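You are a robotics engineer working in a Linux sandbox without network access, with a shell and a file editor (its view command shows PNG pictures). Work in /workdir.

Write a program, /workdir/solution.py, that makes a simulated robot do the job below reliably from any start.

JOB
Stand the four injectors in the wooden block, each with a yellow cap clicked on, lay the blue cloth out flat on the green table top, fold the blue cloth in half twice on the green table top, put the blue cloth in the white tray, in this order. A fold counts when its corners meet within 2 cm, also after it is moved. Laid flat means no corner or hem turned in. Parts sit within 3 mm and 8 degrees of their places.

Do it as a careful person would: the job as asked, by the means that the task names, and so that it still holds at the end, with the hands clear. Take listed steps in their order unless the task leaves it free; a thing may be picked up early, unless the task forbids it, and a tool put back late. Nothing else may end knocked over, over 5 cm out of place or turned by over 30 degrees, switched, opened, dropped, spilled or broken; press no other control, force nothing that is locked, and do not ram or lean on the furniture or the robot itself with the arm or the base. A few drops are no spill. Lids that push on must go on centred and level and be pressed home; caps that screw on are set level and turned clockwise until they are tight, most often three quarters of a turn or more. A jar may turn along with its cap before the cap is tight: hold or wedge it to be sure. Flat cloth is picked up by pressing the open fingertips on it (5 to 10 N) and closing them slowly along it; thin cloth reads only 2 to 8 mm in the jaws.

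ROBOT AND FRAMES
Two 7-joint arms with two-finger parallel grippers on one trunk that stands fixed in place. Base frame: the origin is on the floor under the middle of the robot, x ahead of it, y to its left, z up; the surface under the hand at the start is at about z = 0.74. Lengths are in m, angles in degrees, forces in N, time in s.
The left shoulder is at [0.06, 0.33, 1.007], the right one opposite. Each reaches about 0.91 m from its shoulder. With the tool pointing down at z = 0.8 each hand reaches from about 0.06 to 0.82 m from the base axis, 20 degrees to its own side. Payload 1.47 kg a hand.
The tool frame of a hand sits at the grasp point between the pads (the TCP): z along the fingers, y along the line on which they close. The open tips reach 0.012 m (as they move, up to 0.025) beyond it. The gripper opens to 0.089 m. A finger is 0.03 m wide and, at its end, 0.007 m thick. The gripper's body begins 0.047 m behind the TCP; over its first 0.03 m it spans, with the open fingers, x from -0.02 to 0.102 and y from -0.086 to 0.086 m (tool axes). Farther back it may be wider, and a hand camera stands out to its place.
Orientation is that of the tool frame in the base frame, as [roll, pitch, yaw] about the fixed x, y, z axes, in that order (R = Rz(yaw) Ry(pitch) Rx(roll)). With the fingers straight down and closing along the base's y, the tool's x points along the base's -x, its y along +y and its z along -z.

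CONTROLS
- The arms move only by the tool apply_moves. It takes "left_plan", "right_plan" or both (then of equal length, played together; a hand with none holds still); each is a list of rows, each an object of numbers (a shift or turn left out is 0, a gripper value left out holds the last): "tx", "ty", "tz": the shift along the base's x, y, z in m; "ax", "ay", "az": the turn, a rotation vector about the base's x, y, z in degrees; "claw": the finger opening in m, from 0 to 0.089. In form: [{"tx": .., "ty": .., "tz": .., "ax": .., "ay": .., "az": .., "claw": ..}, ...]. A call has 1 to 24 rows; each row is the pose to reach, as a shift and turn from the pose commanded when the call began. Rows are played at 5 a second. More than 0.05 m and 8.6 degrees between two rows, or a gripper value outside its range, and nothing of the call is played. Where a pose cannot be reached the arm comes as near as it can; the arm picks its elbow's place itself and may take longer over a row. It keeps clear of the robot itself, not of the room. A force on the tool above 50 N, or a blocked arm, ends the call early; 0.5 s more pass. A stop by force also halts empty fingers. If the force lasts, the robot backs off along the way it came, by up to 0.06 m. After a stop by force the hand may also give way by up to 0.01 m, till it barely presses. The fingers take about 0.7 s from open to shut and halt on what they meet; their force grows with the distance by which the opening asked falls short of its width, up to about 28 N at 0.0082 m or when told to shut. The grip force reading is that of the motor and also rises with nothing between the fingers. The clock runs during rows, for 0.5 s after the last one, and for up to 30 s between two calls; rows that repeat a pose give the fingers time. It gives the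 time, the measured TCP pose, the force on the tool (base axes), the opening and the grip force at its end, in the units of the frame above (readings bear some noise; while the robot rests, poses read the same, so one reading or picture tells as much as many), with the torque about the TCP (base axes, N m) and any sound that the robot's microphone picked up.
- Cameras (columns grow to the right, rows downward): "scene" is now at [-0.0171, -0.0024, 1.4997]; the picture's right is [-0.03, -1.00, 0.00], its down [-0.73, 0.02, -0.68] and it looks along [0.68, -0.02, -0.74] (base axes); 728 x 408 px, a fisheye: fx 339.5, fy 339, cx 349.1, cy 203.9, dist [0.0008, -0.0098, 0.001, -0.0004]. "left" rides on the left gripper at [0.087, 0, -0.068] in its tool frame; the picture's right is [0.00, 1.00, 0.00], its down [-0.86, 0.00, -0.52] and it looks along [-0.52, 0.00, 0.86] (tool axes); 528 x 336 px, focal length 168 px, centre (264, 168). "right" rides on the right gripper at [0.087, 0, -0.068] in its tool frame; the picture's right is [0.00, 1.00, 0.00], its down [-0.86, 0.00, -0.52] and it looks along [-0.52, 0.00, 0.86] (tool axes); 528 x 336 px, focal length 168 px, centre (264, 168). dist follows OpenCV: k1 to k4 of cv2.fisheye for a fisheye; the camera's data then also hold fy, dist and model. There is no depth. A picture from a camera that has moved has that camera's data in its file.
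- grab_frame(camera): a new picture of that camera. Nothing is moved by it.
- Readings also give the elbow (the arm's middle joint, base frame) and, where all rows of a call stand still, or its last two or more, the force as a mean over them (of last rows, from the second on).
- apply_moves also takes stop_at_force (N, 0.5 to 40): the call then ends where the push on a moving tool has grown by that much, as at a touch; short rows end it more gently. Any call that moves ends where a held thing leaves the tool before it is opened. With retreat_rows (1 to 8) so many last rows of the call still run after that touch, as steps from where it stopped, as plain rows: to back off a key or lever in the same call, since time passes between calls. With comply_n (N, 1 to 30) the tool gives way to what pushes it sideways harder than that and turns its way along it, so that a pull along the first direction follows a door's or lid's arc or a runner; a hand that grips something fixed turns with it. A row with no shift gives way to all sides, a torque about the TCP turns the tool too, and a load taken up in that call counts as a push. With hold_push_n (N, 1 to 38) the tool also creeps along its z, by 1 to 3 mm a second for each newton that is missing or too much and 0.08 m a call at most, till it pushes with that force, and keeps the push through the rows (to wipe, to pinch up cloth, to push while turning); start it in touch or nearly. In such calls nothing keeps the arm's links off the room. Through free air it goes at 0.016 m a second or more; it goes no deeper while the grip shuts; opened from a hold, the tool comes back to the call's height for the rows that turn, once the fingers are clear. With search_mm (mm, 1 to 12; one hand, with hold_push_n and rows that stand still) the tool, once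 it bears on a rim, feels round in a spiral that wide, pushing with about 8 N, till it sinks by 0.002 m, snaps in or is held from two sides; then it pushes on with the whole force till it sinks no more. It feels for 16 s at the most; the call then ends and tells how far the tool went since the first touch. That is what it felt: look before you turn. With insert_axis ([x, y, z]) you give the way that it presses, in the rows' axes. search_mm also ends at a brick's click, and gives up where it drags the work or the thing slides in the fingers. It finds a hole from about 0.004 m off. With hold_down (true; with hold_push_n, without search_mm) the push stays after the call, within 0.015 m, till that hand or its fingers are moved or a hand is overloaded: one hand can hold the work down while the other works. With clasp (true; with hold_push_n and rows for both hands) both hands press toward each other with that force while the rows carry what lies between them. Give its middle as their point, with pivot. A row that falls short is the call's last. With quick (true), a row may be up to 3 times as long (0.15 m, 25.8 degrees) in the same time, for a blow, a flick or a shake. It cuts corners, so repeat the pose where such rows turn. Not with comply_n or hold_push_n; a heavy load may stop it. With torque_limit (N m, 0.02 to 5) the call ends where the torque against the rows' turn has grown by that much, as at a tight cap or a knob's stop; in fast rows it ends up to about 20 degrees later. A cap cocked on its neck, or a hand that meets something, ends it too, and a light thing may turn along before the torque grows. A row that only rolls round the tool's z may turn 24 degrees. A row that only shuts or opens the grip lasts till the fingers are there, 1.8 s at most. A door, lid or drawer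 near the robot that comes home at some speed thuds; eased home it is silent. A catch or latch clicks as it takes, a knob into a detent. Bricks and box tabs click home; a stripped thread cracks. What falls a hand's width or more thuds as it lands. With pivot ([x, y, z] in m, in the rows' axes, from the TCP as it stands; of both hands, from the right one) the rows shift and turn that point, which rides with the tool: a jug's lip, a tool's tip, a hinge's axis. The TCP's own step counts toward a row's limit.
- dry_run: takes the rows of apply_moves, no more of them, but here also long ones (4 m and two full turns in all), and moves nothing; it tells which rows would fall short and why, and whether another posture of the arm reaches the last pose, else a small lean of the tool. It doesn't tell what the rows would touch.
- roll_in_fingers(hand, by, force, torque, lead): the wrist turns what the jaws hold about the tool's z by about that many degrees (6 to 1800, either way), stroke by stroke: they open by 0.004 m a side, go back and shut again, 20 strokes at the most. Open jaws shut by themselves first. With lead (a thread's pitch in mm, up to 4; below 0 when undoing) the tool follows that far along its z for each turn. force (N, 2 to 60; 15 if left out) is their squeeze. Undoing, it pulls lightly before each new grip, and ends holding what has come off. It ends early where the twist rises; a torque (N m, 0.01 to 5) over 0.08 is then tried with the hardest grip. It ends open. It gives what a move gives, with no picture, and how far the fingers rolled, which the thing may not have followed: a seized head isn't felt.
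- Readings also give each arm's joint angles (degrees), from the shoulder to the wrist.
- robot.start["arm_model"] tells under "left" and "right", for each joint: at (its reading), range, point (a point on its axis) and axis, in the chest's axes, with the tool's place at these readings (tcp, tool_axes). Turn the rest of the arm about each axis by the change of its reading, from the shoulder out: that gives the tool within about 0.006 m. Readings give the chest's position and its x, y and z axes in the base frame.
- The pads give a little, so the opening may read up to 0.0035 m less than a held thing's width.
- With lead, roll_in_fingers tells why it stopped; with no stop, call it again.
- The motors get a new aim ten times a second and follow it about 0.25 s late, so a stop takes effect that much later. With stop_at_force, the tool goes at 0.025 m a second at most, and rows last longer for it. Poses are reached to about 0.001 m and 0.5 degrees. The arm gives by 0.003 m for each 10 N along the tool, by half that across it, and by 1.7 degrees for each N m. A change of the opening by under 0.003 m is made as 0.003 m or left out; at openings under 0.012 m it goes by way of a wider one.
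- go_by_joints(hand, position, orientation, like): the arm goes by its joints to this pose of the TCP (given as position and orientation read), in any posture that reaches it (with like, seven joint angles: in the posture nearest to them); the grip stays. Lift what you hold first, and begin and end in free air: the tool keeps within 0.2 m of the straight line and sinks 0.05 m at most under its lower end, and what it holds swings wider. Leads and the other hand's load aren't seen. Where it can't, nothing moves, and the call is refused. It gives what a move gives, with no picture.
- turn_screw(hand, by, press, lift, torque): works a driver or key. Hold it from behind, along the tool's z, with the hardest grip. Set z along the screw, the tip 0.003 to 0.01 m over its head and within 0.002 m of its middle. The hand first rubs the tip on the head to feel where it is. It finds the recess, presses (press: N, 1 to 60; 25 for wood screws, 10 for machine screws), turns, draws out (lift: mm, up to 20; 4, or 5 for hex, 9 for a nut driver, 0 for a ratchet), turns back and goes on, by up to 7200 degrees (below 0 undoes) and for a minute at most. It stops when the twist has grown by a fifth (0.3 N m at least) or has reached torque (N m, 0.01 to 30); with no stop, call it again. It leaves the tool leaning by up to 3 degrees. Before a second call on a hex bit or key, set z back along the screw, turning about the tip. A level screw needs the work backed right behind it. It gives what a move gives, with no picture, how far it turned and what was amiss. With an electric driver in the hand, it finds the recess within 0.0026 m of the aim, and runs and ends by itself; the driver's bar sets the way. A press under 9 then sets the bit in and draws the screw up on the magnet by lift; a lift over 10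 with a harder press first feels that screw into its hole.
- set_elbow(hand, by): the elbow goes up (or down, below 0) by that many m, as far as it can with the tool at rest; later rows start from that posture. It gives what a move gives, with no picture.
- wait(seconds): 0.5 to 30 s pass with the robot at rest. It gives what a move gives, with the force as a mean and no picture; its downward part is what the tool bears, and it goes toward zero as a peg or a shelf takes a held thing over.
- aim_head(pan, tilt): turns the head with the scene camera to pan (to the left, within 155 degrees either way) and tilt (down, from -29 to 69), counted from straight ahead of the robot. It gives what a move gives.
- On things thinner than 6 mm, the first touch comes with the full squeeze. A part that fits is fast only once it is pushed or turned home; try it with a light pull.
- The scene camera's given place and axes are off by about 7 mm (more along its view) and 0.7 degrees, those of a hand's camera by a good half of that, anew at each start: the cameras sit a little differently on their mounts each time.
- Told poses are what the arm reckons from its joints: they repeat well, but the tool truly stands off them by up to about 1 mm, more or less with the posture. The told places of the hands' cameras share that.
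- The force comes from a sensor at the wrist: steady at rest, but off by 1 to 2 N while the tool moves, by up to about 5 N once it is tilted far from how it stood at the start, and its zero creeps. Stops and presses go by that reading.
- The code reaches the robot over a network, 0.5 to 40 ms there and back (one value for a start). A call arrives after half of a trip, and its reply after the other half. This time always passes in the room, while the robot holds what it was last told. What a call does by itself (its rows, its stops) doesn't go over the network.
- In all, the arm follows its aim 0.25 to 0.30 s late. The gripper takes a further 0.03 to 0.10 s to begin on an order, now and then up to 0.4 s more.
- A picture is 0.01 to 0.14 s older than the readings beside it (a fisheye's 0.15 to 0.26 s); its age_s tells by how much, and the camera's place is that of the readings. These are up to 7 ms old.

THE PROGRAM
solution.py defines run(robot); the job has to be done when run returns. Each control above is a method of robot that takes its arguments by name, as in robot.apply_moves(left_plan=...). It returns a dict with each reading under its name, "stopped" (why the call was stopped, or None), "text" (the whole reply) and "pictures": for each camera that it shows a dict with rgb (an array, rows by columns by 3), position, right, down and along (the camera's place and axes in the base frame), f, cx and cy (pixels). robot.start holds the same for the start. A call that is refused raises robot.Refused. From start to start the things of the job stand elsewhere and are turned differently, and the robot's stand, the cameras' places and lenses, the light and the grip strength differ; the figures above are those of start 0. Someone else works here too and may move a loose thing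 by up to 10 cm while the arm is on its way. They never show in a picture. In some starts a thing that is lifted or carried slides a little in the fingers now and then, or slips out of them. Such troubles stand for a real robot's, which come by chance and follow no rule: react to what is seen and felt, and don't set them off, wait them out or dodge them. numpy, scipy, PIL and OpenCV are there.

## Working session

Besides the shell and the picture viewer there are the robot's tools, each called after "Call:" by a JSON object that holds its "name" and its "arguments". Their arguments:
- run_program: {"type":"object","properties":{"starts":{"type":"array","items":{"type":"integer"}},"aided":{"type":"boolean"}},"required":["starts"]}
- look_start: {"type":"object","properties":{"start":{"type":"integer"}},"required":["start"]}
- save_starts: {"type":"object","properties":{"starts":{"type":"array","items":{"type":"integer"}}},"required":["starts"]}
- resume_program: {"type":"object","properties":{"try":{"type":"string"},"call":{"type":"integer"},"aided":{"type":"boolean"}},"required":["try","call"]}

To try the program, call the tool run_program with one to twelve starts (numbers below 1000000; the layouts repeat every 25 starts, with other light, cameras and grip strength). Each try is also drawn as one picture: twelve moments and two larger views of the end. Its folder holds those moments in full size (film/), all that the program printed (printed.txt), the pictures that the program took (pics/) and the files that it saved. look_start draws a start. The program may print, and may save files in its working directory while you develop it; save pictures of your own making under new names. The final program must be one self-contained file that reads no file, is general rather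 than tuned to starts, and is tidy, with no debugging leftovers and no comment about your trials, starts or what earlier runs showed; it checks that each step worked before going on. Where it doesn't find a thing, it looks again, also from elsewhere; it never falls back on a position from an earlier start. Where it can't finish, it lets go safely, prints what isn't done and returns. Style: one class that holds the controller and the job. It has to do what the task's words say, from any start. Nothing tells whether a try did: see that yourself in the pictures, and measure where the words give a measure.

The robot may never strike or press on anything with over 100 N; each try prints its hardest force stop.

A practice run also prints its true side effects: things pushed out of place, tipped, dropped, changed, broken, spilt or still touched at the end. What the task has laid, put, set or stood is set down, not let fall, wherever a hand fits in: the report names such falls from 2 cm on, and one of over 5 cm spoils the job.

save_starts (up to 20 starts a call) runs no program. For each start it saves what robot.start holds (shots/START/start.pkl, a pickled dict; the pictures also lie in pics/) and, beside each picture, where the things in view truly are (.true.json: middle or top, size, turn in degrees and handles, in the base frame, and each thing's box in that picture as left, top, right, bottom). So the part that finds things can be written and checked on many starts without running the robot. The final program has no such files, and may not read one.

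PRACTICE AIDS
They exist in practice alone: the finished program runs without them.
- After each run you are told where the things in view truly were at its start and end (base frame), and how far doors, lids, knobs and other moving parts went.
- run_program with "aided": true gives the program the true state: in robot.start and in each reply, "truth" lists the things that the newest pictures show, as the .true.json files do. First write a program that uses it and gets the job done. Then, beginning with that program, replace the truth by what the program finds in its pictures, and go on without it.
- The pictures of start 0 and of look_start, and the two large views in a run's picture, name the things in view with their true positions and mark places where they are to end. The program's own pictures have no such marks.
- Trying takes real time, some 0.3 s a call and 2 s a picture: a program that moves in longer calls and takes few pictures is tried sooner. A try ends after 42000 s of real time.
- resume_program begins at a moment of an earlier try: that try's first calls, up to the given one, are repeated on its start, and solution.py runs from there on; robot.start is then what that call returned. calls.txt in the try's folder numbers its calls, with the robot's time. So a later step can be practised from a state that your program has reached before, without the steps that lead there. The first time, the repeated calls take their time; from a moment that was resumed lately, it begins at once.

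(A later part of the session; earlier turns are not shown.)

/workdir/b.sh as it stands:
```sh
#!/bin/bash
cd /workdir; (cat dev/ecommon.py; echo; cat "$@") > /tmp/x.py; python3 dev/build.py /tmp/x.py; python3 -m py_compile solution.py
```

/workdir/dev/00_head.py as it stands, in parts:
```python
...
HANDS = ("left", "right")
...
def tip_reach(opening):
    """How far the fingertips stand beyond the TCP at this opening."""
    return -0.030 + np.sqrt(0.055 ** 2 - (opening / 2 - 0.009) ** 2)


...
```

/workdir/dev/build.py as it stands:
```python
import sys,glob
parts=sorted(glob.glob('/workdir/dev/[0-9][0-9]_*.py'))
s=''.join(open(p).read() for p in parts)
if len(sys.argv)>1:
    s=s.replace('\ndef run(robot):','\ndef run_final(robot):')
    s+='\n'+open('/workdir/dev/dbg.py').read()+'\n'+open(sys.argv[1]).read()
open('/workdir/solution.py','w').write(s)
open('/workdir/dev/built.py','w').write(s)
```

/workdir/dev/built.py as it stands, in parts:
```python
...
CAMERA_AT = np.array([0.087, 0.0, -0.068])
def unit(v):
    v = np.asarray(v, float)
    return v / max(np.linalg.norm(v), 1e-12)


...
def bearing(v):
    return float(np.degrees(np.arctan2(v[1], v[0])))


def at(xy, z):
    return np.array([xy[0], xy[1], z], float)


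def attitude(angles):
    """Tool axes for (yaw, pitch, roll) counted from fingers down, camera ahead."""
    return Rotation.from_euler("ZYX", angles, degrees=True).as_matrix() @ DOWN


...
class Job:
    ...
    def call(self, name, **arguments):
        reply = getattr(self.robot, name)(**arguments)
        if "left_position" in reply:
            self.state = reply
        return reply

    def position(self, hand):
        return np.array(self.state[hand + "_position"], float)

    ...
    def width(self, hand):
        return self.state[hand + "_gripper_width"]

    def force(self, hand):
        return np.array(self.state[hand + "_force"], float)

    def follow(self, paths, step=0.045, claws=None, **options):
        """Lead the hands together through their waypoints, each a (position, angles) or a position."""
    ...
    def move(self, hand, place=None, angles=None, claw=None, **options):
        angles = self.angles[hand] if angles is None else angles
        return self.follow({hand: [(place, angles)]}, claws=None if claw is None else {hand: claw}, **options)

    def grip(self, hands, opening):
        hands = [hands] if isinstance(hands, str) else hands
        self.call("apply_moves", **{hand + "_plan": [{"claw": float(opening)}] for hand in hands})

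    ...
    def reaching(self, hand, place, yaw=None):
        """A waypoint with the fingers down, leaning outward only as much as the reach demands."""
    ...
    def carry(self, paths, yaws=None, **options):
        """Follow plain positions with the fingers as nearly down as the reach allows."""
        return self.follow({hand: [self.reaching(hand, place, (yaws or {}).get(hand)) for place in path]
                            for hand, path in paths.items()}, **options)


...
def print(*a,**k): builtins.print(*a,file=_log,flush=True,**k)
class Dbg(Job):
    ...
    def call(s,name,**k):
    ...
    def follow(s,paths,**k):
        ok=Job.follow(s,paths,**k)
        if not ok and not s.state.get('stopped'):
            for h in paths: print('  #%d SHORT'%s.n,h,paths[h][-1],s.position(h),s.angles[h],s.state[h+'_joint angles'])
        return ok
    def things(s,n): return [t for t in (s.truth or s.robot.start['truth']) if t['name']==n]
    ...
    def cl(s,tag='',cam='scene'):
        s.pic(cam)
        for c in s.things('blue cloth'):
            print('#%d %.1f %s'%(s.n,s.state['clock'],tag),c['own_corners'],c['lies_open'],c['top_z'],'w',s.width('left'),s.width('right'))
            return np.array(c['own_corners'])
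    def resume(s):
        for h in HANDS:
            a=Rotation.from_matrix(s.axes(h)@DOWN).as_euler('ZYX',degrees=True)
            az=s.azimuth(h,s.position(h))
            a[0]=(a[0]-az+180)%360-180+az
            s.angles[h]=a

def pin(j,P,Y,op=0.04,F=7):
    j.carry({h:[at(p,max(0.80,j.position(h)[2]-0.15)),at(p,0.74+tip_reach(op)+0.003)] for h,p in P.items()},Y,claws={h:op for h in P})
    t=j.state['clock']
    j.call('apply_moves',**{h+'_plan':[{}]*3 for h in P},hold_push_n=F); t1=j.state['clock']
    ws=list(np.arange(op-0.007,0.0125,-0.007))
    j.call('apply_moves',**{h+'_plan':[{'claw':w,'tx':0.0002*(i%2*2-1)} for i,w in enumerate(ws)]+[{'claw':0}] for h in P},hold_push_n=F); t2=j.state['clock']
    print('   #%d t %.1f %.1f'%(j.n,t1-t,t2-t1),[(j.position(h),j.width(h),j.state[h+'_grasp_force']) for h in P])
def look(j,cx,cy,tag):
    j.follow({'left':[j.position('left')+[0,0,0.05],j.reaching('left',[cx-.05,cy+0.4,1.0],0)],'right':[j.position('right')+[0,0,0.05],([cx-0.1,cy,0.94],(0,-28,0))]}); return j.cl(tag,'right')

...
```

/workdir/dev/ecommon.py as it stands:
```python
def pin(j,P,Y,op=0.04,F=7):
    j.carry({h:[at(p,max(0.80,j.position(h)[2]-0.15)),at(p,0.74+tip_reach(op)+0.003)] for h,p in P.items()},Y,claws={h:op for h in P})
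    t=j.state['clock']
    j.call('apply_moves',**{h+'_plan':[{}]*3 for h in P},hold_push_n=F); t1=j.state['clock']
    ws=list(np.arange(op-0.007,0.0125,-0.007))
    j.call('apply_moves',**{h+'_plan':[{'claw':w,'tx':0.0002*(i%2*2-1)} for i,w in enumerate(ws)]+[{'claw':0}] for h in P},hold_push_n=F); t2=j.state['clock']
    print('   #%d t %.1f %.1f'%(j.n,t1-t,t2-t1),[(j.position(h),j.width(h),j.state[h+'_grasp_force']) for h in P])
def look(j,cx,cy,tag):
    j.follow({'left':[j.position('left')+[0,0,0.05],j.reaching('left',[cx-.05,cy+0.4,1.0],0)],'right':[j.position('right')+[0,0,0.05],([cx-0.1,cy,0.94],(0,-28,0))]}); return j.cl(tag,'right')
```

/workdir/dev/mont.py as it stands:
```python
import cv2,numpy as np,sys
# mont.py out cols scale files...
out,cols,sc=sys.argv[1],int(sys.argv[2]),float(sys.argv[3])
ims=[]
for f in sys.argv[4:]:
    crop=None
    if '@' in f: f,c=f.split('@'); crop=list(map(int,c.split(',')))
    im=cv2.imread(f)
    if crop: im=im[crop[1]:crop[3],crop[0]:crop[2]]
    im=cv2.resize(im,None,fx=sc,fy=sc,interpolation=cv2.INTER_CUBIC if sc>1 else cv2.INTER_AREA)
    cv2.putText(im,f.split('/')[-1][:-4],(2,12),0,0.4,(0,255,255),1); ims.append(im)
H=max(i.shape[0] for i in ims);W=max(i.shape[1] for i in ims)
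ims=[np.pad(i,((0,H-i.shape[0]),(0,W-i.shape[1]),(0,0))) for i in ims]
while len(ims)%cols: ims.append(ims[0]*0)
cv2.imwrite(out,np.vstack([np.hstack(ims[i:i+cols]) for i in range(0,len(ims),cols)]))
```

View /workdir/runs/013_start5/film.png

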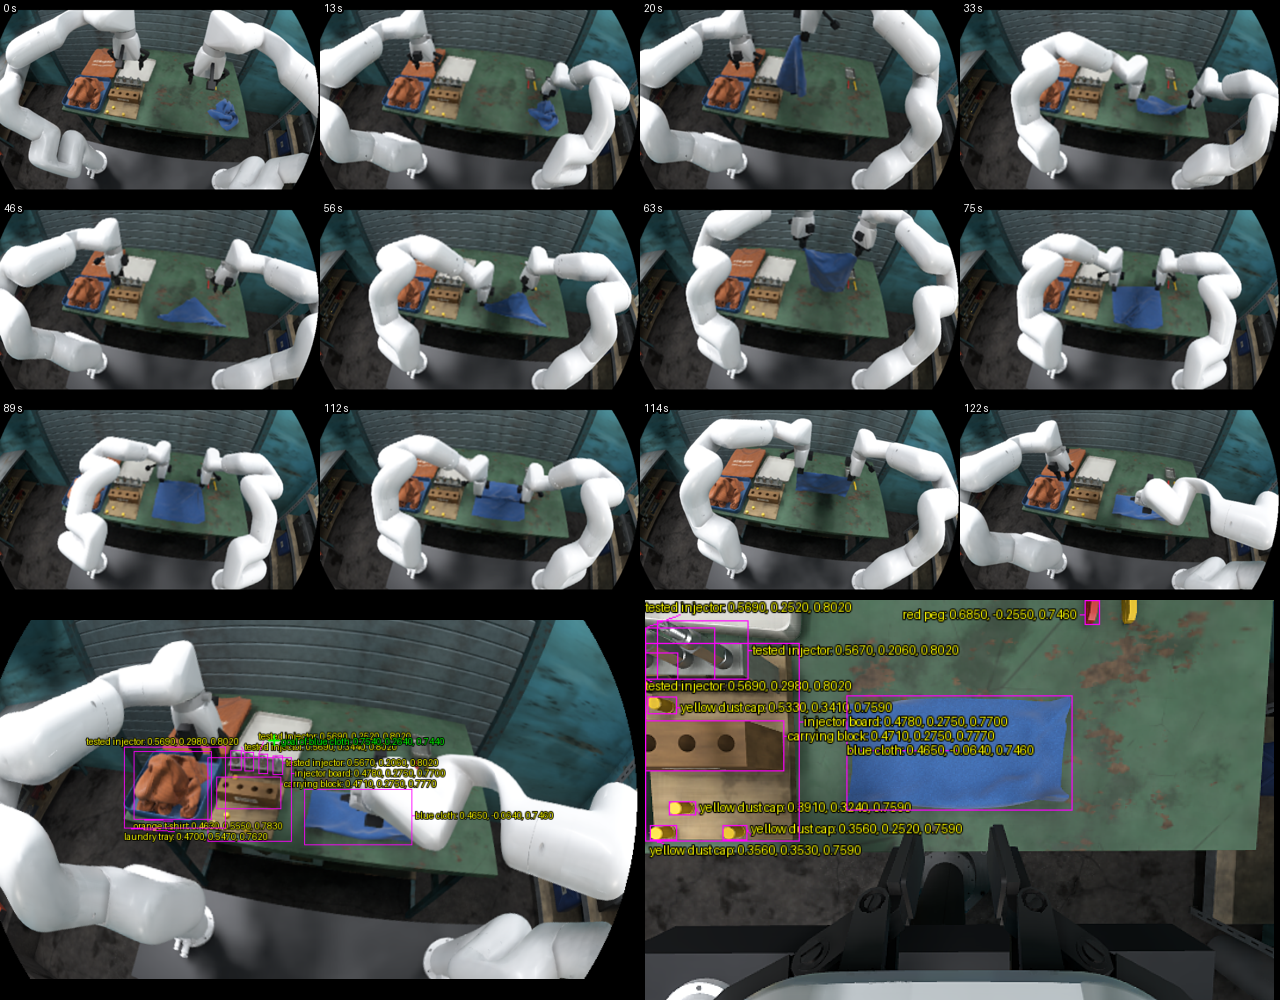

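```bash
cd /workdir && python3 dev/mont.py pics/m.png 2 2.2 runs/013_start5/pics/063_right.png@120,0,430,240 runs/013_start5/pics/074_right.png@120,0,430,240 runs/013_start5/pics/069_scene.png@280,100,590,340 runs/013_start5/pics/071_scene.png@280,100,590,340
```

```text
(no output)
```

View /workdir/pics/m.png

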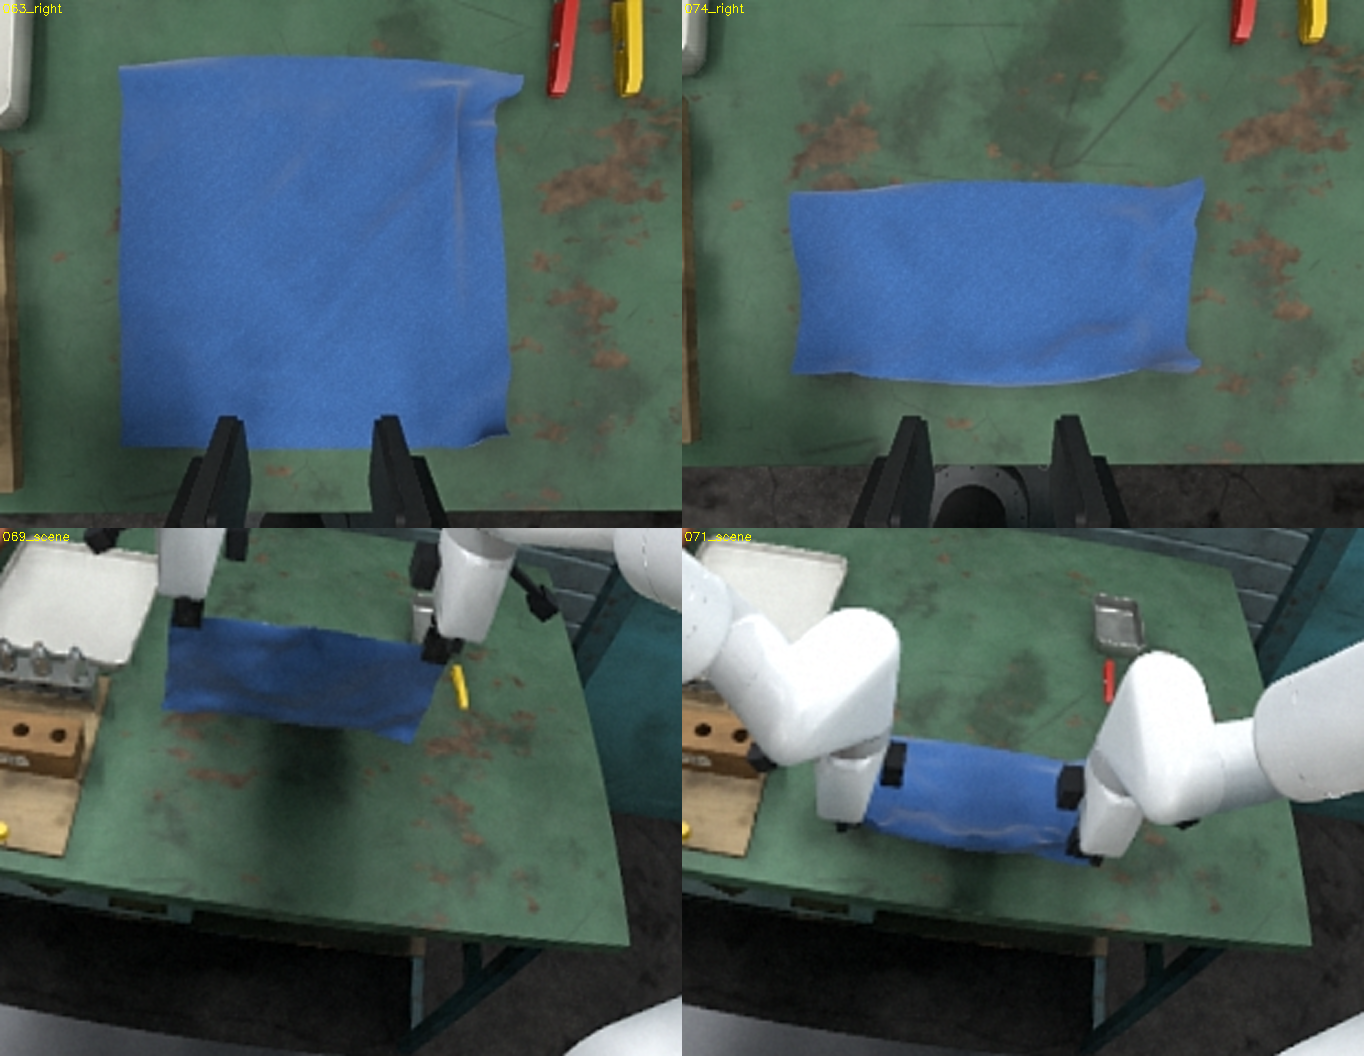

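```bash
cd /workdir && tail -3 runs/013_start5/calls.txt; cat > dev/e5.py <<'EOF'
def trial(j,h,p,yaw,op,F,tag):
    pin(j,{h:p},{h:yaw},op,F)
    j.call('apply_moves',**{h+'_plan':[{'claw':0}]})
    w=j.width(h)
    j.move(h,j.position(h)+[0,0,0.035],step=0.02); j.cl(tag+' op%.2f F%d w0 %.4f'%(op,F,w),h)
    j.move(h,j.position(h)-[0,0,0.032],step=0.02); j.grip(h,op); j.move(h,j.position(h)+[0,0,0.05])
def run(robot):
    j=Dbg(robot); j.resume(); t0=time.time()
    j.call('wait',seconds=30); j.cl('waited','right')
    trial(j,'right',[0.46,-0.065],0,0.07,7,'centre')
    trial(j,'right',[0.525,0.02],0,0.05,7,'openedge')
    trial(j,'right',[0.46,-0.15],0,0.07,12,'centre')
    trial(j,'right',[0.522,-0.12],-90,0.06,7,'across')
    look(j,0.47,-0.065,'end')
    print(time.time()-t0)
EOF
./b.sh dev/e5.py
```

```text
55 117.9 s apply_moves
56 121.5 s apply_moves
57 121.5 s grab_frame
```

Call:
{"name": "resume_program", "arguments": {"try": "013_start5", "call": 57, "aided": true}}

```text
start 5: the program ran to its end; ended at 214 s after 40 calls; force stops 0; side effects: none; picture: runs/014_start5/film.png
truly, at the start (base frame, m): tested injector middle [0.57, 0.344, 0.802], turned -90.0 degrees; tested injector middle [0.57, 0.298, 0.802], turned -90.0 degrees; tested injector middle [0.57, 0.252, 0.802], turned -90.0 degrees; tested injector middle [0.57, 0.206, 0.802], turned -90.0 degrees; yellow dust cap middle [0.357, 0.352, 0.759], turned 44.0 degrees; yellow dust cap middle [0.392, 0.323, 0.759], turned -179.0 degrees; yellow dust cap middle [0.358, 0.251, 0.759], turned -65.0 degrees; yellow dust cap middle [0.534, 0.341, 0.759], turned -178.0 degrees; blue cloth middle [0.465, -0.365, 0.757], its own corners [[0.594, -0.367, 0.741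], [0.509, -0.435, 0.741], [0.407, -0.371, 0.741], [0.472, -0.238, 0.741]], 30% lying open; green table top top [0.67, 0.09, 0.74], turned -90.0 degrees; cloth tray top [0.754, 0.264, 0.744], turned -95.0 degrees; carrying block middle [0.472, 0.275, 0.777], turned -90.0 degrees; injector board middle [0.48, 0.275, 0.77], turned -90.0 degrees
truly, at the end (base frame, m): tested injector middle [0.569, 0.344, 0.802], turned -90.0 degrees; tested injector middle [0.569, 0.298, 0.802], turned -90.0 degrees; tested injector middle [0.569, 0.252, 0.802], turned -90.0 degrees; tested injector middle [0.567, 0.206, 0.802], turned -88.0 degrees; yellow dust cap middle [0.356, 0.353, 0.759], turned 44.0 degrees; yellow dust cap middle [0.391, 0.324, 0.759], turned -179.0 degrees; yellow dust cap middle [0.356, 0.252, 0.759], turned -65.0 degrees; yellow dust cap middle [0.533, 0.341, 0.759], turned -179.0 degrees; blue cloth middle [0.473, -0.071, 0.746], its own corners [[0.55, -0.218, 0.746], [0.541, -0.219, 0.741], [0.549, 0.072, 0.741], [0.562, 0.067, 0.741]], 45% lying open; green table top top [0.67, 0.09, 0.74], turned -90.0 degrees; cloth tray top [0.754, 0.264, 0.744], turned -95.0 degrees; carrying block middle [0.471, 0.275, 0.777], turned -90.0 degrees; injector board middle [0.478, 0.275, 0.77], turned -90.0 degrees; orange t-shirt middle [0.463, 0.555, 0.783], its own corners (two of the hem, then the upper outer ends) [[0.344, 0.555, 0.749], [0.502, 0.571, 0.745], [0.364, 0.44, 0.756], [0.385, 0.636, 0.749]], the middle of its top edge [0.591, 0.484, 0.746], 14% lying open; laundry tray middle [0.47, 0.547, 0.762], turned -90.0 degrees; red peg middle [0.685, -0.255, 0.746], turned -4.0 degrees
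```

```bash
cd /workdir && cat runs/014_start5/log.txt | cut -c1-250; python3 dev/mont.py pics/m.png 3 0.9 $(ls runs/014_start5/pics/*right.png | tail -6)
```

```text
#2 152.0 waited [[0.543, -0.22, 0.758], [0.51, -0.213, 0.741], [0.533, 0.079, 0.741], [0.534, 0.09, 0.742]] 0.48 0.77 w 0.0395 0.0395
   #5 t 1.6 7.4 [(array([ 0.4615, -0.0639,  0.7662]), 0.004, 9.0)]
#8 165.8 centre op0.07 F7 w0 0.0040 [[0.549, -0.179, 0.752], [0.53, -0.18, 0.741], [0.541, 0.035, 0.741], [0.547, 0.041, 0.741]] 0.37 0.807 w 0.0395 0.004
   #14 t 1.8 3.0 [(array([0.5272, 0.0228, 0.7676]), 0.0108, 27.4)]
  #16 SHORT right (array([0.5272, 0.0227, 0.8026]), array([0., 0., 0.])) [0.5254 0.02   0.7973] [0. 0. 0.] [33.7, 33.5, 3.7, 99.7, -2.7, 47.4, 38.8]
#17 176.8 openedge op0.05 F7 w0 0.0108 [[0.55, -0.214, 0.751], [0.531, -0.212, 0.741], [0.556, 0.033, 0.741], [0.555, 0.032, 0.744]] 0.45 0.788 w 0.0395 0.0108
   #23 t 1.1 8.0 [(array([ 0.4635, -0.1491,  0.7663]), 0.0051, 4.4)]
  #25 SHORT right (array([ 0.4635, -0.1491,  0.8013]), array([0., 0., 0.])) [ 0.4603 -0.1496  0.7937] [0. 0. 0.] [22.9, 11.8, 1.4, 134.5, -0.5, 34.3, 24.9]
#26 193.8 centre op0.07 F12 w0 0.0051 [[0.518, -0.211, 0.745], [0.53, -0.188, 0.741], [0.548, 0.064, 0.741], [0.557, 0.064, 0.741]] 0.42 0.8 w 0.0395 0.0032
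   #32 t 1.1 3.0 [(array([ 0.5236, -0.1186,  0.7667]), 0.0116, 24.4)]
#35 207.0 across op0.06 F7 w0 0.0116 [[0.567, -0.203, 0.743], [0.551, -0.217, 0.741], [0.547, 0.075, 0.741], [0.562, 0.07, 0.741]] 0.43 0.791 w 0.0395 0.0108
#40 213.6 end [[0.55, -0.218, 0.746], [0.541, -0.219, 0.741], [0.549, 0.072, 0.741], [0.562, 0.067, 0.741]] 0.45 0.768 w 0.0395 0.06
214.4227306842804
```

View /workdir/pics/m.png

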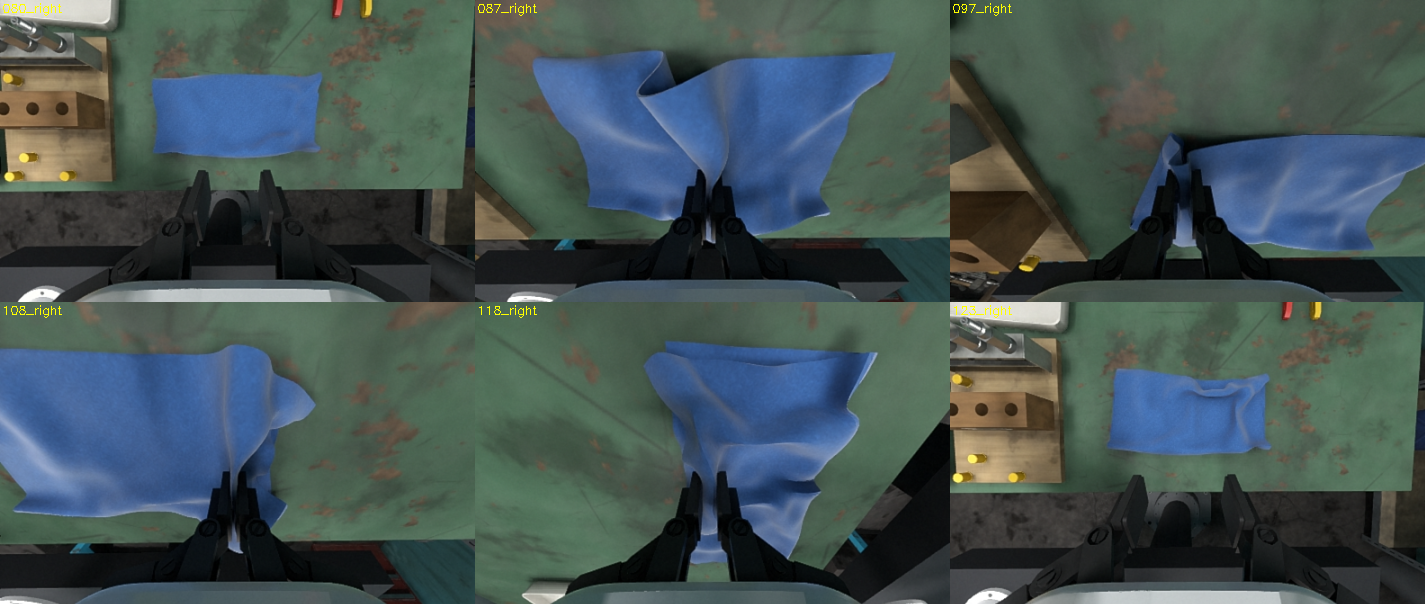

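```bash
cd /workdir && cat > dev/e6.py <<'EOF'
def run(robot):
    j=Dbg(robot); j.resume(); t0=time.time()
    k=j.cl('start','right')
    j.grip('right',0.089)
    for i,yaw in ((1,0),(1,70),(0,0),(0,60)):
        a=np.array([yaw,-5,0]); R=attitude(a); view=R@np.array([-0.52,0,0.86])
        view=unit(view+R@np.array([0.86,0,0.52])*0.45)
        cam=k[i]-view*0.115
        j.move('right',cam-R@CAMERA_AT+[0,0,0.0],a); j.cl('c%d'%i,'right'); print(j.position('right'))
        j.move('right',j.position('right')+[0,0,0.04])
    print(time.time()-t0)
EOF
./b.sh dev/e6.py
```

```text
(no output)
```

Call:
{"name": "resume_program", "arguments": {"try": "010_start5", "call": 46, "aided": true}}

```text
start 5: the program ran to its end; ended at 110 s after 14 calls; force stops 0; side effects: none; picture: runs/015_start5/film.png
truly, at the start (base frame, m): tested injector middle [0.57, 0.344, 0.802], turned -90.0 degrees; tested injector middle [0.57, 0.298, 0.802], turned -90.0 degrees; tested injector middle [0.57, 0.252, 0.802], turned -90.0 degrees; tested injector middle [0.57, 0.206, 0.802], turned -90.0 degrees; yellow dust cap middle [0.357, 0.352, 0.759], turned 44.0 degrees; yellow dust cap middle [0.392, 0.323, 0.759], turned -179.0 degrees; yellow dust cap middle [0.358, 0.251, 0.759], turned -65.0 degrees; yellow dust cap middle [0.534, 0.341, 0.759], turned -178.0 degrees; blue cloth middle [0.465, -0.365, 0.757], its own corners [[0.594, -0.367, 0.741], [0.509, -0.435, 0.741], [0.407, -0.371, 0.741], [0.472, -0.238, 0.741]], 30% lying open; green table top top [0.67, 0.09, 0.74], turned -90.0 degrees; cloth tray top [0.754, 0.264, 0.744], turned -95.0 degrees; carrying block middle [0.472, 0.275, 0.777], turned -90.0 degrees; injector board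 middle [0.48, 0.275, 0.77], turned -90.0 degrees
truly, at the end (base frame, m): tested injector middle [0.569, 0.344, 0.802], turned -90.0 degrees; tested injector middle [0.569, 0.298, 0.802], turned -90.0 degrees; tested injector middle [0.569, 0.252, 0.802], turned -90.0 degrees; tested injector middle [0.567, 0.206, 0.802], turned -88.0 degrees; yellow dust cap middle [0.356, 0.353, 0.759], turned 44.0 degrees; yellow dust cap middle [0.391, 0.324, 0.759], turned -179.0 degrees; yellow dust cap middle [0.356, 0.252, 0.759], turned -65.0 degrees; yellow dust cap middle [0.533, 0.341, 0.759], turned -179.0 degrees; blue cloth middle [0.529, -0.066, 0.743], its own corners [[0.663, -0.226, 0.748], [0.389, -0.214, 0.761], [0.377, 0.094, 0.744], [0.678, 0.084, 0.741]], 95% lying open; green table top top [0.67, 0.09, 0.74], turned -90.0 degrees; cloth tray top [0.754, 0.264, 0.744], turned -95.0 degrees; yellow peg middle [0.685, -0.305, 0.746], turned 5.0 degrees; red peg middle [0.685, -0.255, 0.746], turned -4.0 degrees; peg tin middle [0.795, -0.275, 0.755], turned 0.0 degrees; carrying block middle [0.471, 0.275, 0.777], turned -90.0 degrees; injector board middle [0.478, 0.275, 0.77], turned -90.0 degrees
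```

```bash
cd /workdir && cat runs/015_start5/log.txt | cut -c1-250; python3 dev/mont.py pics/m.png 2 2 $(ls runs/015_start5/pics/*right.png | tail -4 | sed 's/$/@110,0,420,220/')
```

```text
#1 95.4 start [[0.663, -0.226, 0.748], [0.389, -0.214, 0.761], [0.377, 0.094, 0.744], [0.678, 0.084, 0.741]] 0.95 0.761 w 0.0395 0.0401
#4 98.3 c1 [[0.663, -0.226, 0.748], [0.389, -0.214, 0.761], [0.377, 0.094, 0.744], [0.678, 0.084, 0.741]] 0.95 0.761 w 0.0395 0.0883
[ 0.3123 -0.2135  0.8001]
#7 101.4 c1 [[0.663, -0.226, 0.748], [0.389, -0.214, 0.761], [0.377, 0.094, 0.744], [0.678, 0.084, 0.741]] 0.95 0.761 w 0.0395 0.0883
[ 0.364  -0.2862  0.801 ]
#10 105.3 c0 [[0.663, -0.226, 0.748], [0.389, -0.214, 0.761], [0.377, 0.094, 0.744], [0.678, 0.084, 0.741]] 0.95 0.761 w 0.0395 0.0883
[ 0.5853 -0.227   0.7874]
#13 109.0 c0 [[0.663, -0.226, 0.748], [0.389, -0.214, 0.761], [0.377, 0.094, 0.744], [0.678, 0.084, 0.741]] 0.95 0.761 w 0.0395 0.0883
[ 0.6239 -0.292   0.787 ]
12.378417015075684
```

View /workdir/pics/m.png

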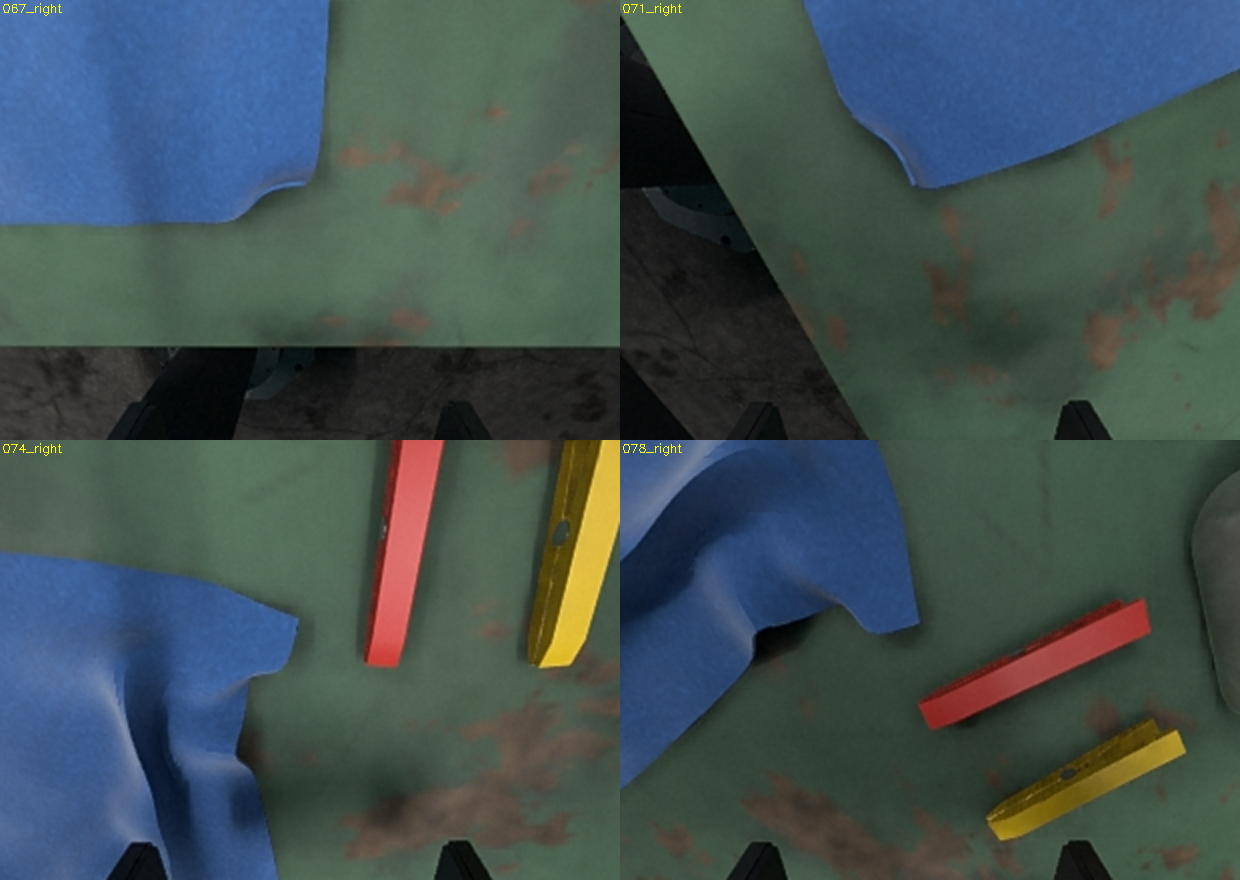

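```bash
cd /workdir && cat > dev/e6.py <<'EOF'
def run(robot):
    j=Dbg(robot); j.resume(); t0=time.time()
    k=j.cl('start','right'); m=k.mean(0)
    h='right'
    d=unit(at(k[1]-m,0)); yaw=bearing(d)+90
    for z in (0.7695,):
        j.follow({h:[(at(k[1]-d*0.05,0.80),(yaw,0,0)),at(k[1]-d*0.05,z)]},claws={h:0})
        j.move(h,at(k[1]+d*0.04,z),step=0.01); print(j.force(h)); j.move(h,j.position(h)+[0,0,0.04]); j.cl('swept',h)
    d=unit(at(k[0]-m,0)); yaw=-45
    j.carry({'left':[at(m+[0,0.05,0],0.85),at(m+[0,0.05,0],0.77)]},{'left':90},claws={'left':0})
    j.call('apply_moves',left_plan=[{}]*3,hold_push_n=8,hold_down=True)
    j.follow({h:[(at(k[0]-d*0.08,0.81),(yaw,0,0)),at(k[0]-d*0.08,0.769)]},claws={h:0})
    j.call('apply_moves',right_plan=[{}]*3,hold_push_n=2); print(j.position(h),j.force(h))
    j.move(h,j.position(h)+d*0.088,step=0.01,hold_push_n=2); print(j.position(h),j.force(h)); j.move(h,j.position(h)+[0,0,0.04]); j.cl('swept',h)
    look(j,0.53,-0.065,'end')
    print(time.time()-t0)
EOF
./b.sh dev/e6.py
```

```text
(no output)
```

Call:
{"name": "resume_program", "arguments": {"try": "010_start5", "call": 46, "aided": true}}

```text
start 5: the program ran to its end; ended at 115 s after 14 calls; force stops 0; side effects: none; picture: runs/016_start5/film.png
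truly, at the start (base frame, m): tested injector middle [0.57, 0.344, 0.802], turned -90.0 degrees; tested injector middle [0.57, 0.298, 0.802], turned -90.0 degrees; tested injector middle [0.57, 0.252, 0.802], turned -90.0 degrees; tested injector middle [0.57, 0.206, 0.802], turned -90.0 degrees; yellow dust cap middle [0.357, 0.352, 0.759], turned 44.0 degrees; yellow dust cap middle [0.392, 0.323, 0.759], turned -179.0 degrees; yellow dust cap middle [0.358, 0.251, 0.759], turned -65.0 degrees; yellow dust cap middle [0.534, 0.341, 0.759], turned -178.0 degrees; blue cloth middle [0.465, -0.365, 0.757], its own corners [[0.594, -0.367, 0.741], [0.509, -0.435, 0.741], [0.407, -0.371, 0.741], [0.472, -0.238, 0.741]], 30% lying open; green table top top [0.67, 0.09, 0.74], turned -90.0 degrees; cloth tray top [0.754, 0.264, 0.744], turned -95.0 degrees; carrying block middle [0.472, 0.275, 0.777], turned -90.0 degrees; injector board middle [0.48, 0.275, 0.77], turned -90.0 degrees
truly, at the end (base frame, m): tested injector middle [0.569, 0.344, 0.802], turned -90.0 degrees; tested injector middle [0.569, 0.298, 0.802], turned -90.0 degrees; tested injector middle [0.569, 0.252, 0.802], turned -90.0 degrees; tested injector middle [0.567, 0.206, 0.802], turned -88.0 degrees; yellow dust cap middle [0.356, 0.353, 0.759], turned 44.0 degrees; yellow dust cap middle [0.391, 0.324, 0.759], turned -179.0 degrees; yellow dust cap middle [0.356, 0.252, 0.759], turned -65.0 degrees; yellow dust cap middle [0.533, 0.341, 0.759], turned -179.0 degrees; blue cloth middle [0.537, -0.073, 0.742], its own corners [[0.694, -0.228, 0.744], [0.4, -0.226, 0.756], [0.379, 0.085, 0.744], [0.687, 0.069, 0.741]], 94% lying open; green table top top [0.67, 0.09, 0.74], turned -90.0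 degrees; cloth tray top [0.754, 0.264, 0.744], turned -95.0 degrees; carrying block middle [0.471, 0.275, 0.777], turned -90.0 degrees; injector board middle [0.478, 0.275, 0.77], turned -90.0 degrees; orange t-shirt middle [0.463, 0.555, 0.783], its own corners (two of the hem, then the upper outer ends) [[0.344, 0.555, 0.749], [0.502, 0.571, 0.745], [0.364, 0.44, 0.756], [0.385, 0.636, 0.749]], the middle of its top edge [0.591, 0.484, 0.746], 14% lying open; laundry tray middle [0.47, 0.547, 0.762], turned -90.0 degrees; red peg middle [0.686, -0.255, 0.746], turned -4.0 degrees
```

```bash
cd /workdir && cat runs/016_start5/log.txt | cut -c1-250; python3 dev/mont.py pics/m.png 3 1.4 $(ls runs/016_start5/pics/*right.png | tail -3 | sed 's/$/@110,0,420,240/')
```

```text
#1 95.4 start [[0.663, -0.226, 0.748], [0.389, -0.214, 0.761], [0.377, 0.094, 0.744], [0.678, 0.084, 0.741]] 0.95 0.761 w 0.0395 0.0401
[ 0.1 -0.3 -0.1]
#5 100.8 swept [[0.663, -0.226, 0.748], [0.382, -0.219, 0.756], [0.377, 0.094, 0.744], [0.678, 0.084, 0.741]] 0.95 0.759 w 0.0395 0.0
[ 0.611  -0.1647  0.7663] [-0.1  0.  -0.2]
[ 0.6684 -0.2321  0.7656] [-1.4  1.3  2.2]
#12 111.7 swept [[0.694, -0.227, 0.743], [0.4, -0.226, 0.756], [0.38, 0.086, 0.743], [0.687, 0.068, 0.741]] 0.93 0.756 w 0.0 0.0
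  #13 SHORT left (array([0.48 , 0.335, 1.   ]), array([0., 0., 0.])) [0.4774 0.337  0.9944] [0. 0. 0.] [-13.8, -11.4, 12.0, 124.3, 2.3, 66.6, -2.8]
  #13 SHORT right ([0.43000000000000005, -0.065, 0.94], (0, -28, 0)) [ 0.4296 -0.0641  0.939 ] [  0. -28.   0.] [35.4, -12.4, 5.2, 142.5, -32.3, 32.4, 65.6]
#14 115.0 end [[0.694, -0.228, 0.744], [0.4, -0.226, 0.756], [0.379, 0.085, 0.744], [0.687, 0.069, 0.741]] 0.94 0.756 w 0.0 0.0
39.96540546417236
```

View /workdir/pics/m.png

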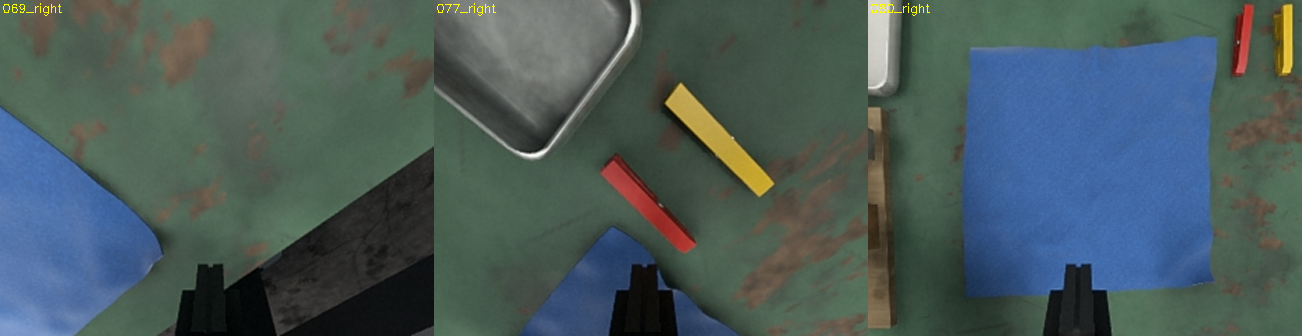

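```bash
cd /workdir && tail -1 runs/016_start5/calls.txt; cat > dev/ecommon.py <<'EOF'
def pinp(j,W,op=0.04,F=7):
    """W: hand -> (tip place xy, angles)"""
    def pose(h,dz):
        p,a=W[h]; R=attitude(a)
        return (at(p,0.74+dz+0.01*abs(R[2,0]))-R[:,2]*tip_reach(op),np.array(a,float))
    j.follow({h:[pose(h,0.05),pose(h,0.006)] for h in W},claws={h:op for h in W})
    t=j.state['clock']
    j.call('apply_moves',**{h+'_plan':[{}]*3 for h in W},hold_push_n=F); t1=j.state['clock']
    ws=list(np.arange(op-0.007,0.0125,-0.007))
    j.call('apply_moves',**{h+'_plan':[{'claw':w,'tx':0.0002*(i%2*2-1)} for i,w in enumerate(ws)]+[{'claw':0,'tx':0.0002*(i%2*2-1)} for i in range(4)] for h in W},hold_push_n=F); t2=j.state['clock']
    print('   #%d t %.1f %.1f'%(j.n,t1-t,t2-t1),[(j.position(h),j.force(h)[2],j.width(h),j.state[h+'_grasp_force']) for h in W])
def pin(j,P,Y,op=0.04,F=7): pinp(j,{h:(P[h],(Y[h],0,0)) for h in P},op,F)
def look(j,cx,cy,tag):
    j.follow({h:[j.position(h)+[0,0,0.06]] for h in HANDS})
    j.follow({'left':[j.reaching('left',[cx-.05,cy+0.4,1.0],0)],'right':[([cx-0.1,cy,0.94],(0,-28,0))]}); return j.cl(tag,'right')
def spread(k): return max(np.linalg.norm(a-b) for a in k for b in k)
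EOF
cat > dev/e7.py <<'EOF'
def run(robot):
    j=Dbg(robot); j.resume(); t0=time.time()
    cx,cy=0.50,-0.075;Y={'left':-90,'right':-90}
    k=j.cl('start','right')
    L=(k[2]+k[3])/2; R=(k[0]+k[1]-[0.007,0,0])/2; d=unit(at(R-L,0))
    j.carry({'left':[at(L,0.9)],'right':[at(R,0.9)]},Y)
    pin(j,{'left':L+d*0.018,'right':R-d*0.018},Y)
    P={h:j.position(h) for h in HANDS}
    j.carry({h:[P[h]+[0,0,0.08],at([cx+0.06,P[h][1]],0.95)] for h in HANDS},Y,step=0.03); j.cl('hang')
    j.carry({h:[at([cx+0.04,P[h][1]],0.92),at([cx-0.02,P[h][1]],0.85),at([cx-0.09,P[h][1]],0.772)] for h in HANDS},Y,step=0.025); j.cl('laid')
    j.grip(HANDS,0.04)
    k=look(j,cx-0.03,cy,'fold1')
    c=np.array(j.things('blue cloth')[0]['corners']); print(c)
    x1=k[:,0].mean(); x0=x1-0.15; y=k[:,1].mean()
    W={'left':([x1-0.018,y],(0,8,0)),'right':([x0+0.018,y],(180,8,0))}
    j.follow({'right':[(at([x0-0.02,y],0.86),W['right'][1])]})
    j.follow({'left':[(at([x1+0.02,y+0.1],0.95),W['left'][1]),at([x1+0.02,y],0.86)]})
    pinp(j,W,0.06)
    P={h:j.position(h) for h in HANDS}
    j.follow({h:[P[h]+[0,0,0.08],P[h]+[0,-0.06,0.185]] for h in HANDS},step=0.03); j.cl('hang2')
    j.follow({h:[P[h]+[0,-0.04,0.155],P[h]+[0,0.02,0.085],P[h]+[0,0.09,0.008]] for h in HANDS},step=0.025); j.cl('laid2')
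    j.grip(HANDS,0.04)
    k=look(j,cx-0.03,cy,'fold2'); print(spread(k))
    print(time.time()-t0)
EOF
./b.sh dev/e7.py; python3 -c "
exec(open('dev/00_head.py').read()); print(attitude((0,8,0))[:,2], attitude((180,8,0))[:,2])"
```

```text
60 115.1 s grab_frame
[-0.1391731   0.         -0.99026807] [ 1.39173101e-01 -1.70437893e-17 -9.90268069e-01]
```

Call:
{"name": "resume_program", "arguments": {"try": "016_start5", "call": 60, "aided": true}}

```text
start 5: the program ran to its end; ended at 166 s after 28 calls; force stops 0; side effects: none; picture: runs/017_start5/film.png
truly, at the start (base frame, m): tested injector middle [0.57, 0.344, 0.802], turned -90.0 degrees; tested injector middle [0.57, 0.298, 0.802], turned -90.0 degrees; tested injector middle [0.57, 0.252, 0.802], turned -90.0 degrees; tested injector middle [0.57, 0.206, 0.802], turned -90.0 degrees; yellow dust cap middle [0.357, 0.352, 0.759], turned 44.0 degrees; yellow dust cap middle [0.392, 0.323, 0.759], turned -179.0 degrees; yellow dust cap middle [0.358, 0.251, 0.759], turned -65.0 degrees; yellow dust cap middle [0.534, 0.341, 0.759], turned -178.0 degrees; blue cloth middle [0.465, -0.365, 0.757], its own corners [[0.594, -0.367, 0.741], [0.509, -0.435, 0.741], [0.407, -0.371, 0.741], [0.472, -0.238, 0.741]], 30% lying open; green table top top [0.67, 0.09, 0.74], turned -90.0 degrees; cloth tray top [0.754, 0.264, 0.744], turned -95.0 degrees; carrying block middle [0.472, 0.275, 0.777], turned -90.0 degrees; injector board middle [0.48, 0.275, 0.77], turned -90.0 degrees
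truly, at the end (base frame, m): tested injector middle [0.569, 0.344, 0.802], turned -90.0 degrees; tested injector middle [0.569, 0.298, 0.802], turned -90.0 degrees; tested injector middle [0.569, 0.252, 0.802], turned -90.0 degrees; tested injector middle [0.567, 0.206, 0.802], turned -88.0 degrees; yellow dust cap middle [0.356, 0.353, 0.759], turned 44.0 degrees; yellow dust cap middle [0.391, 0.324, 0.759], turned -179.0 degrees; yellow dust cap middle [0.356, 0.252, 0.759], turned -65.0 degrees; yellow dust cap middle [0.533, 0.341, 0.759], turned -179.0 degrees; blue cloth middle [0.46, -0.03, 0.751], its own corners [[0.54, -0.107, 0.741], [0.479, -0.114, 0.742], [0.505, -0.112, 0.742], [0.549, -0.069, 0.756]], 27% lying open; green table top top [0.67, 0.09, 0.74], turned -90.0 degrees; cloth tray top [0.754, 0.264, 0.744], turned -95.0 degrees; carrying block middle [0.471, 0.275, 0.777], turned -90.0 degrees; injector board middle [0.478, 0.275, 0.77], turned -90.0 degrees; orange t-shirt middle [0.463, 0.555, 0.783], its own corners (two of the hem, then the upper outer ends) [[0.344, 0.555, 0.749], [0.502, 0.571, 0.745], [0.364, 0.44, 0.756], [0.385, 0.636, 0.749]], the middle of its top edge [0.591, 0.484, 0.746], 14% lying open; laundry tray middle [0.47, 0.547, 0.762], turned -90.0 degrees; red peg middle [0.686, -0.255, 0.746], turned -4.0 degrees
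```

```bash
cd /workdir && cat runs/017_start5/log.txt | cut -c1-250; python3 dev/mont.py pics/m.png 3 1.4 $(ls runs/017_start5/pics/*.png | tail -6 | sed 's/right.png$/&@110,0,420,240/; s/scene.png$/&@260,100,570,340/')
```

```text
#1 115.1 start [[0.694, -0.228, 0.744], [0.4, -0.226, 0.756], [0.379, 0.085, 0.744], [0.687, 0.069, 0.741]] 0.94 0.756 w 0.0 0.0
   #5 t 1.1 3.0 [(array([0.5343, 0.0569, 0.7671]), np.float64(6.7), 0.0025, 24.5), (array([ 0.5445, -0.2085,  0.7658]), np.float64(8.0), 0.0025, 23.4)]
  #6 SHORT left (array([0.56  , 0.0569, 0.95  ]), array([-90.,   0.,   0.])) [0.5588 0.0579 0.9452] [-90.   0.   0.] [4.2, 22.1, 29.0, 94.9, -11.5, 65.9, -53.8]
  #6 SHORT right (array([ 0.56  , -0.2085,  0.95  ]), array([-90.,   0.,   0.])) [ 0.5574 -0.2096  0.9438] [-90.   0.   0.] [20.3, 9.3, -7.0, 109.5, 0.8, 61.4, 102.8]
#7 127.0 hang [[0.567, -0.233, 0.781], [0.538, -0.218, 0.785], [0.549, 0.091, 0.781], [0.555, 0.08, 0.786]] 0.1 0.934 w 0.0025 0.0025
#9 130.6 laid [[0.541, -0.233, 0.744], [0.525, -0.224, 0.741], [0.521, 0.092, 0.741], [0.53, 0.082, 0.741]] 0.45 0.764 w 0.0025 0.0025
#13 135.8 fold1 [[0.541, -0.233, 0.744], [0.525, -0.224, 0.741], [0.521, 0.092, 0.741], [0.53, 0.082, 0.741]] 0.46 0.769 w 0.0395 0.0395
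[[ 0.396  0.086  0.742]
 [ 0.399 -0.223  0.741]
 [ 0.541 -0.233  0.744]
 [ 0.521  0.092  0.741]]
   #19 t 1.1 4.4 [(array([ 0.5133, -0.0718,  0.7699]), np.float64(8.0), 0.0112, 27.5), (array([ 0.3965, -0.0694,  0.7672]), np.float64(8.3), 0.0036, 28.0)]
#21 154.3 hang2 [[0.532, -0.143, 0.776], [0.481, -0.122, 0.774], [0.505, -0.127, 0.761], [0.546, -0.134, 0.798]] 0.08 0.943 w 0.0112 0.0032
#23 157.1 laid2 [[0.54, -0.106, 0.741], [0.479, -0.113, 0.742], [0.505, -0.112, 0.742], [0.548, -0.069, 0.757]] 0.26 0.775 w 0.0112 0.0032
#28 166.1 fold2 [[0.54, -0.107, 0.741], [0.479, -0.114, 0.742], [0.505, -0.112, 0.742], [0.549, -0.069, 0.756]] 0.27 0.781 w 0.0401 0.0405
0.08438601779915918
122.45643854141235
```

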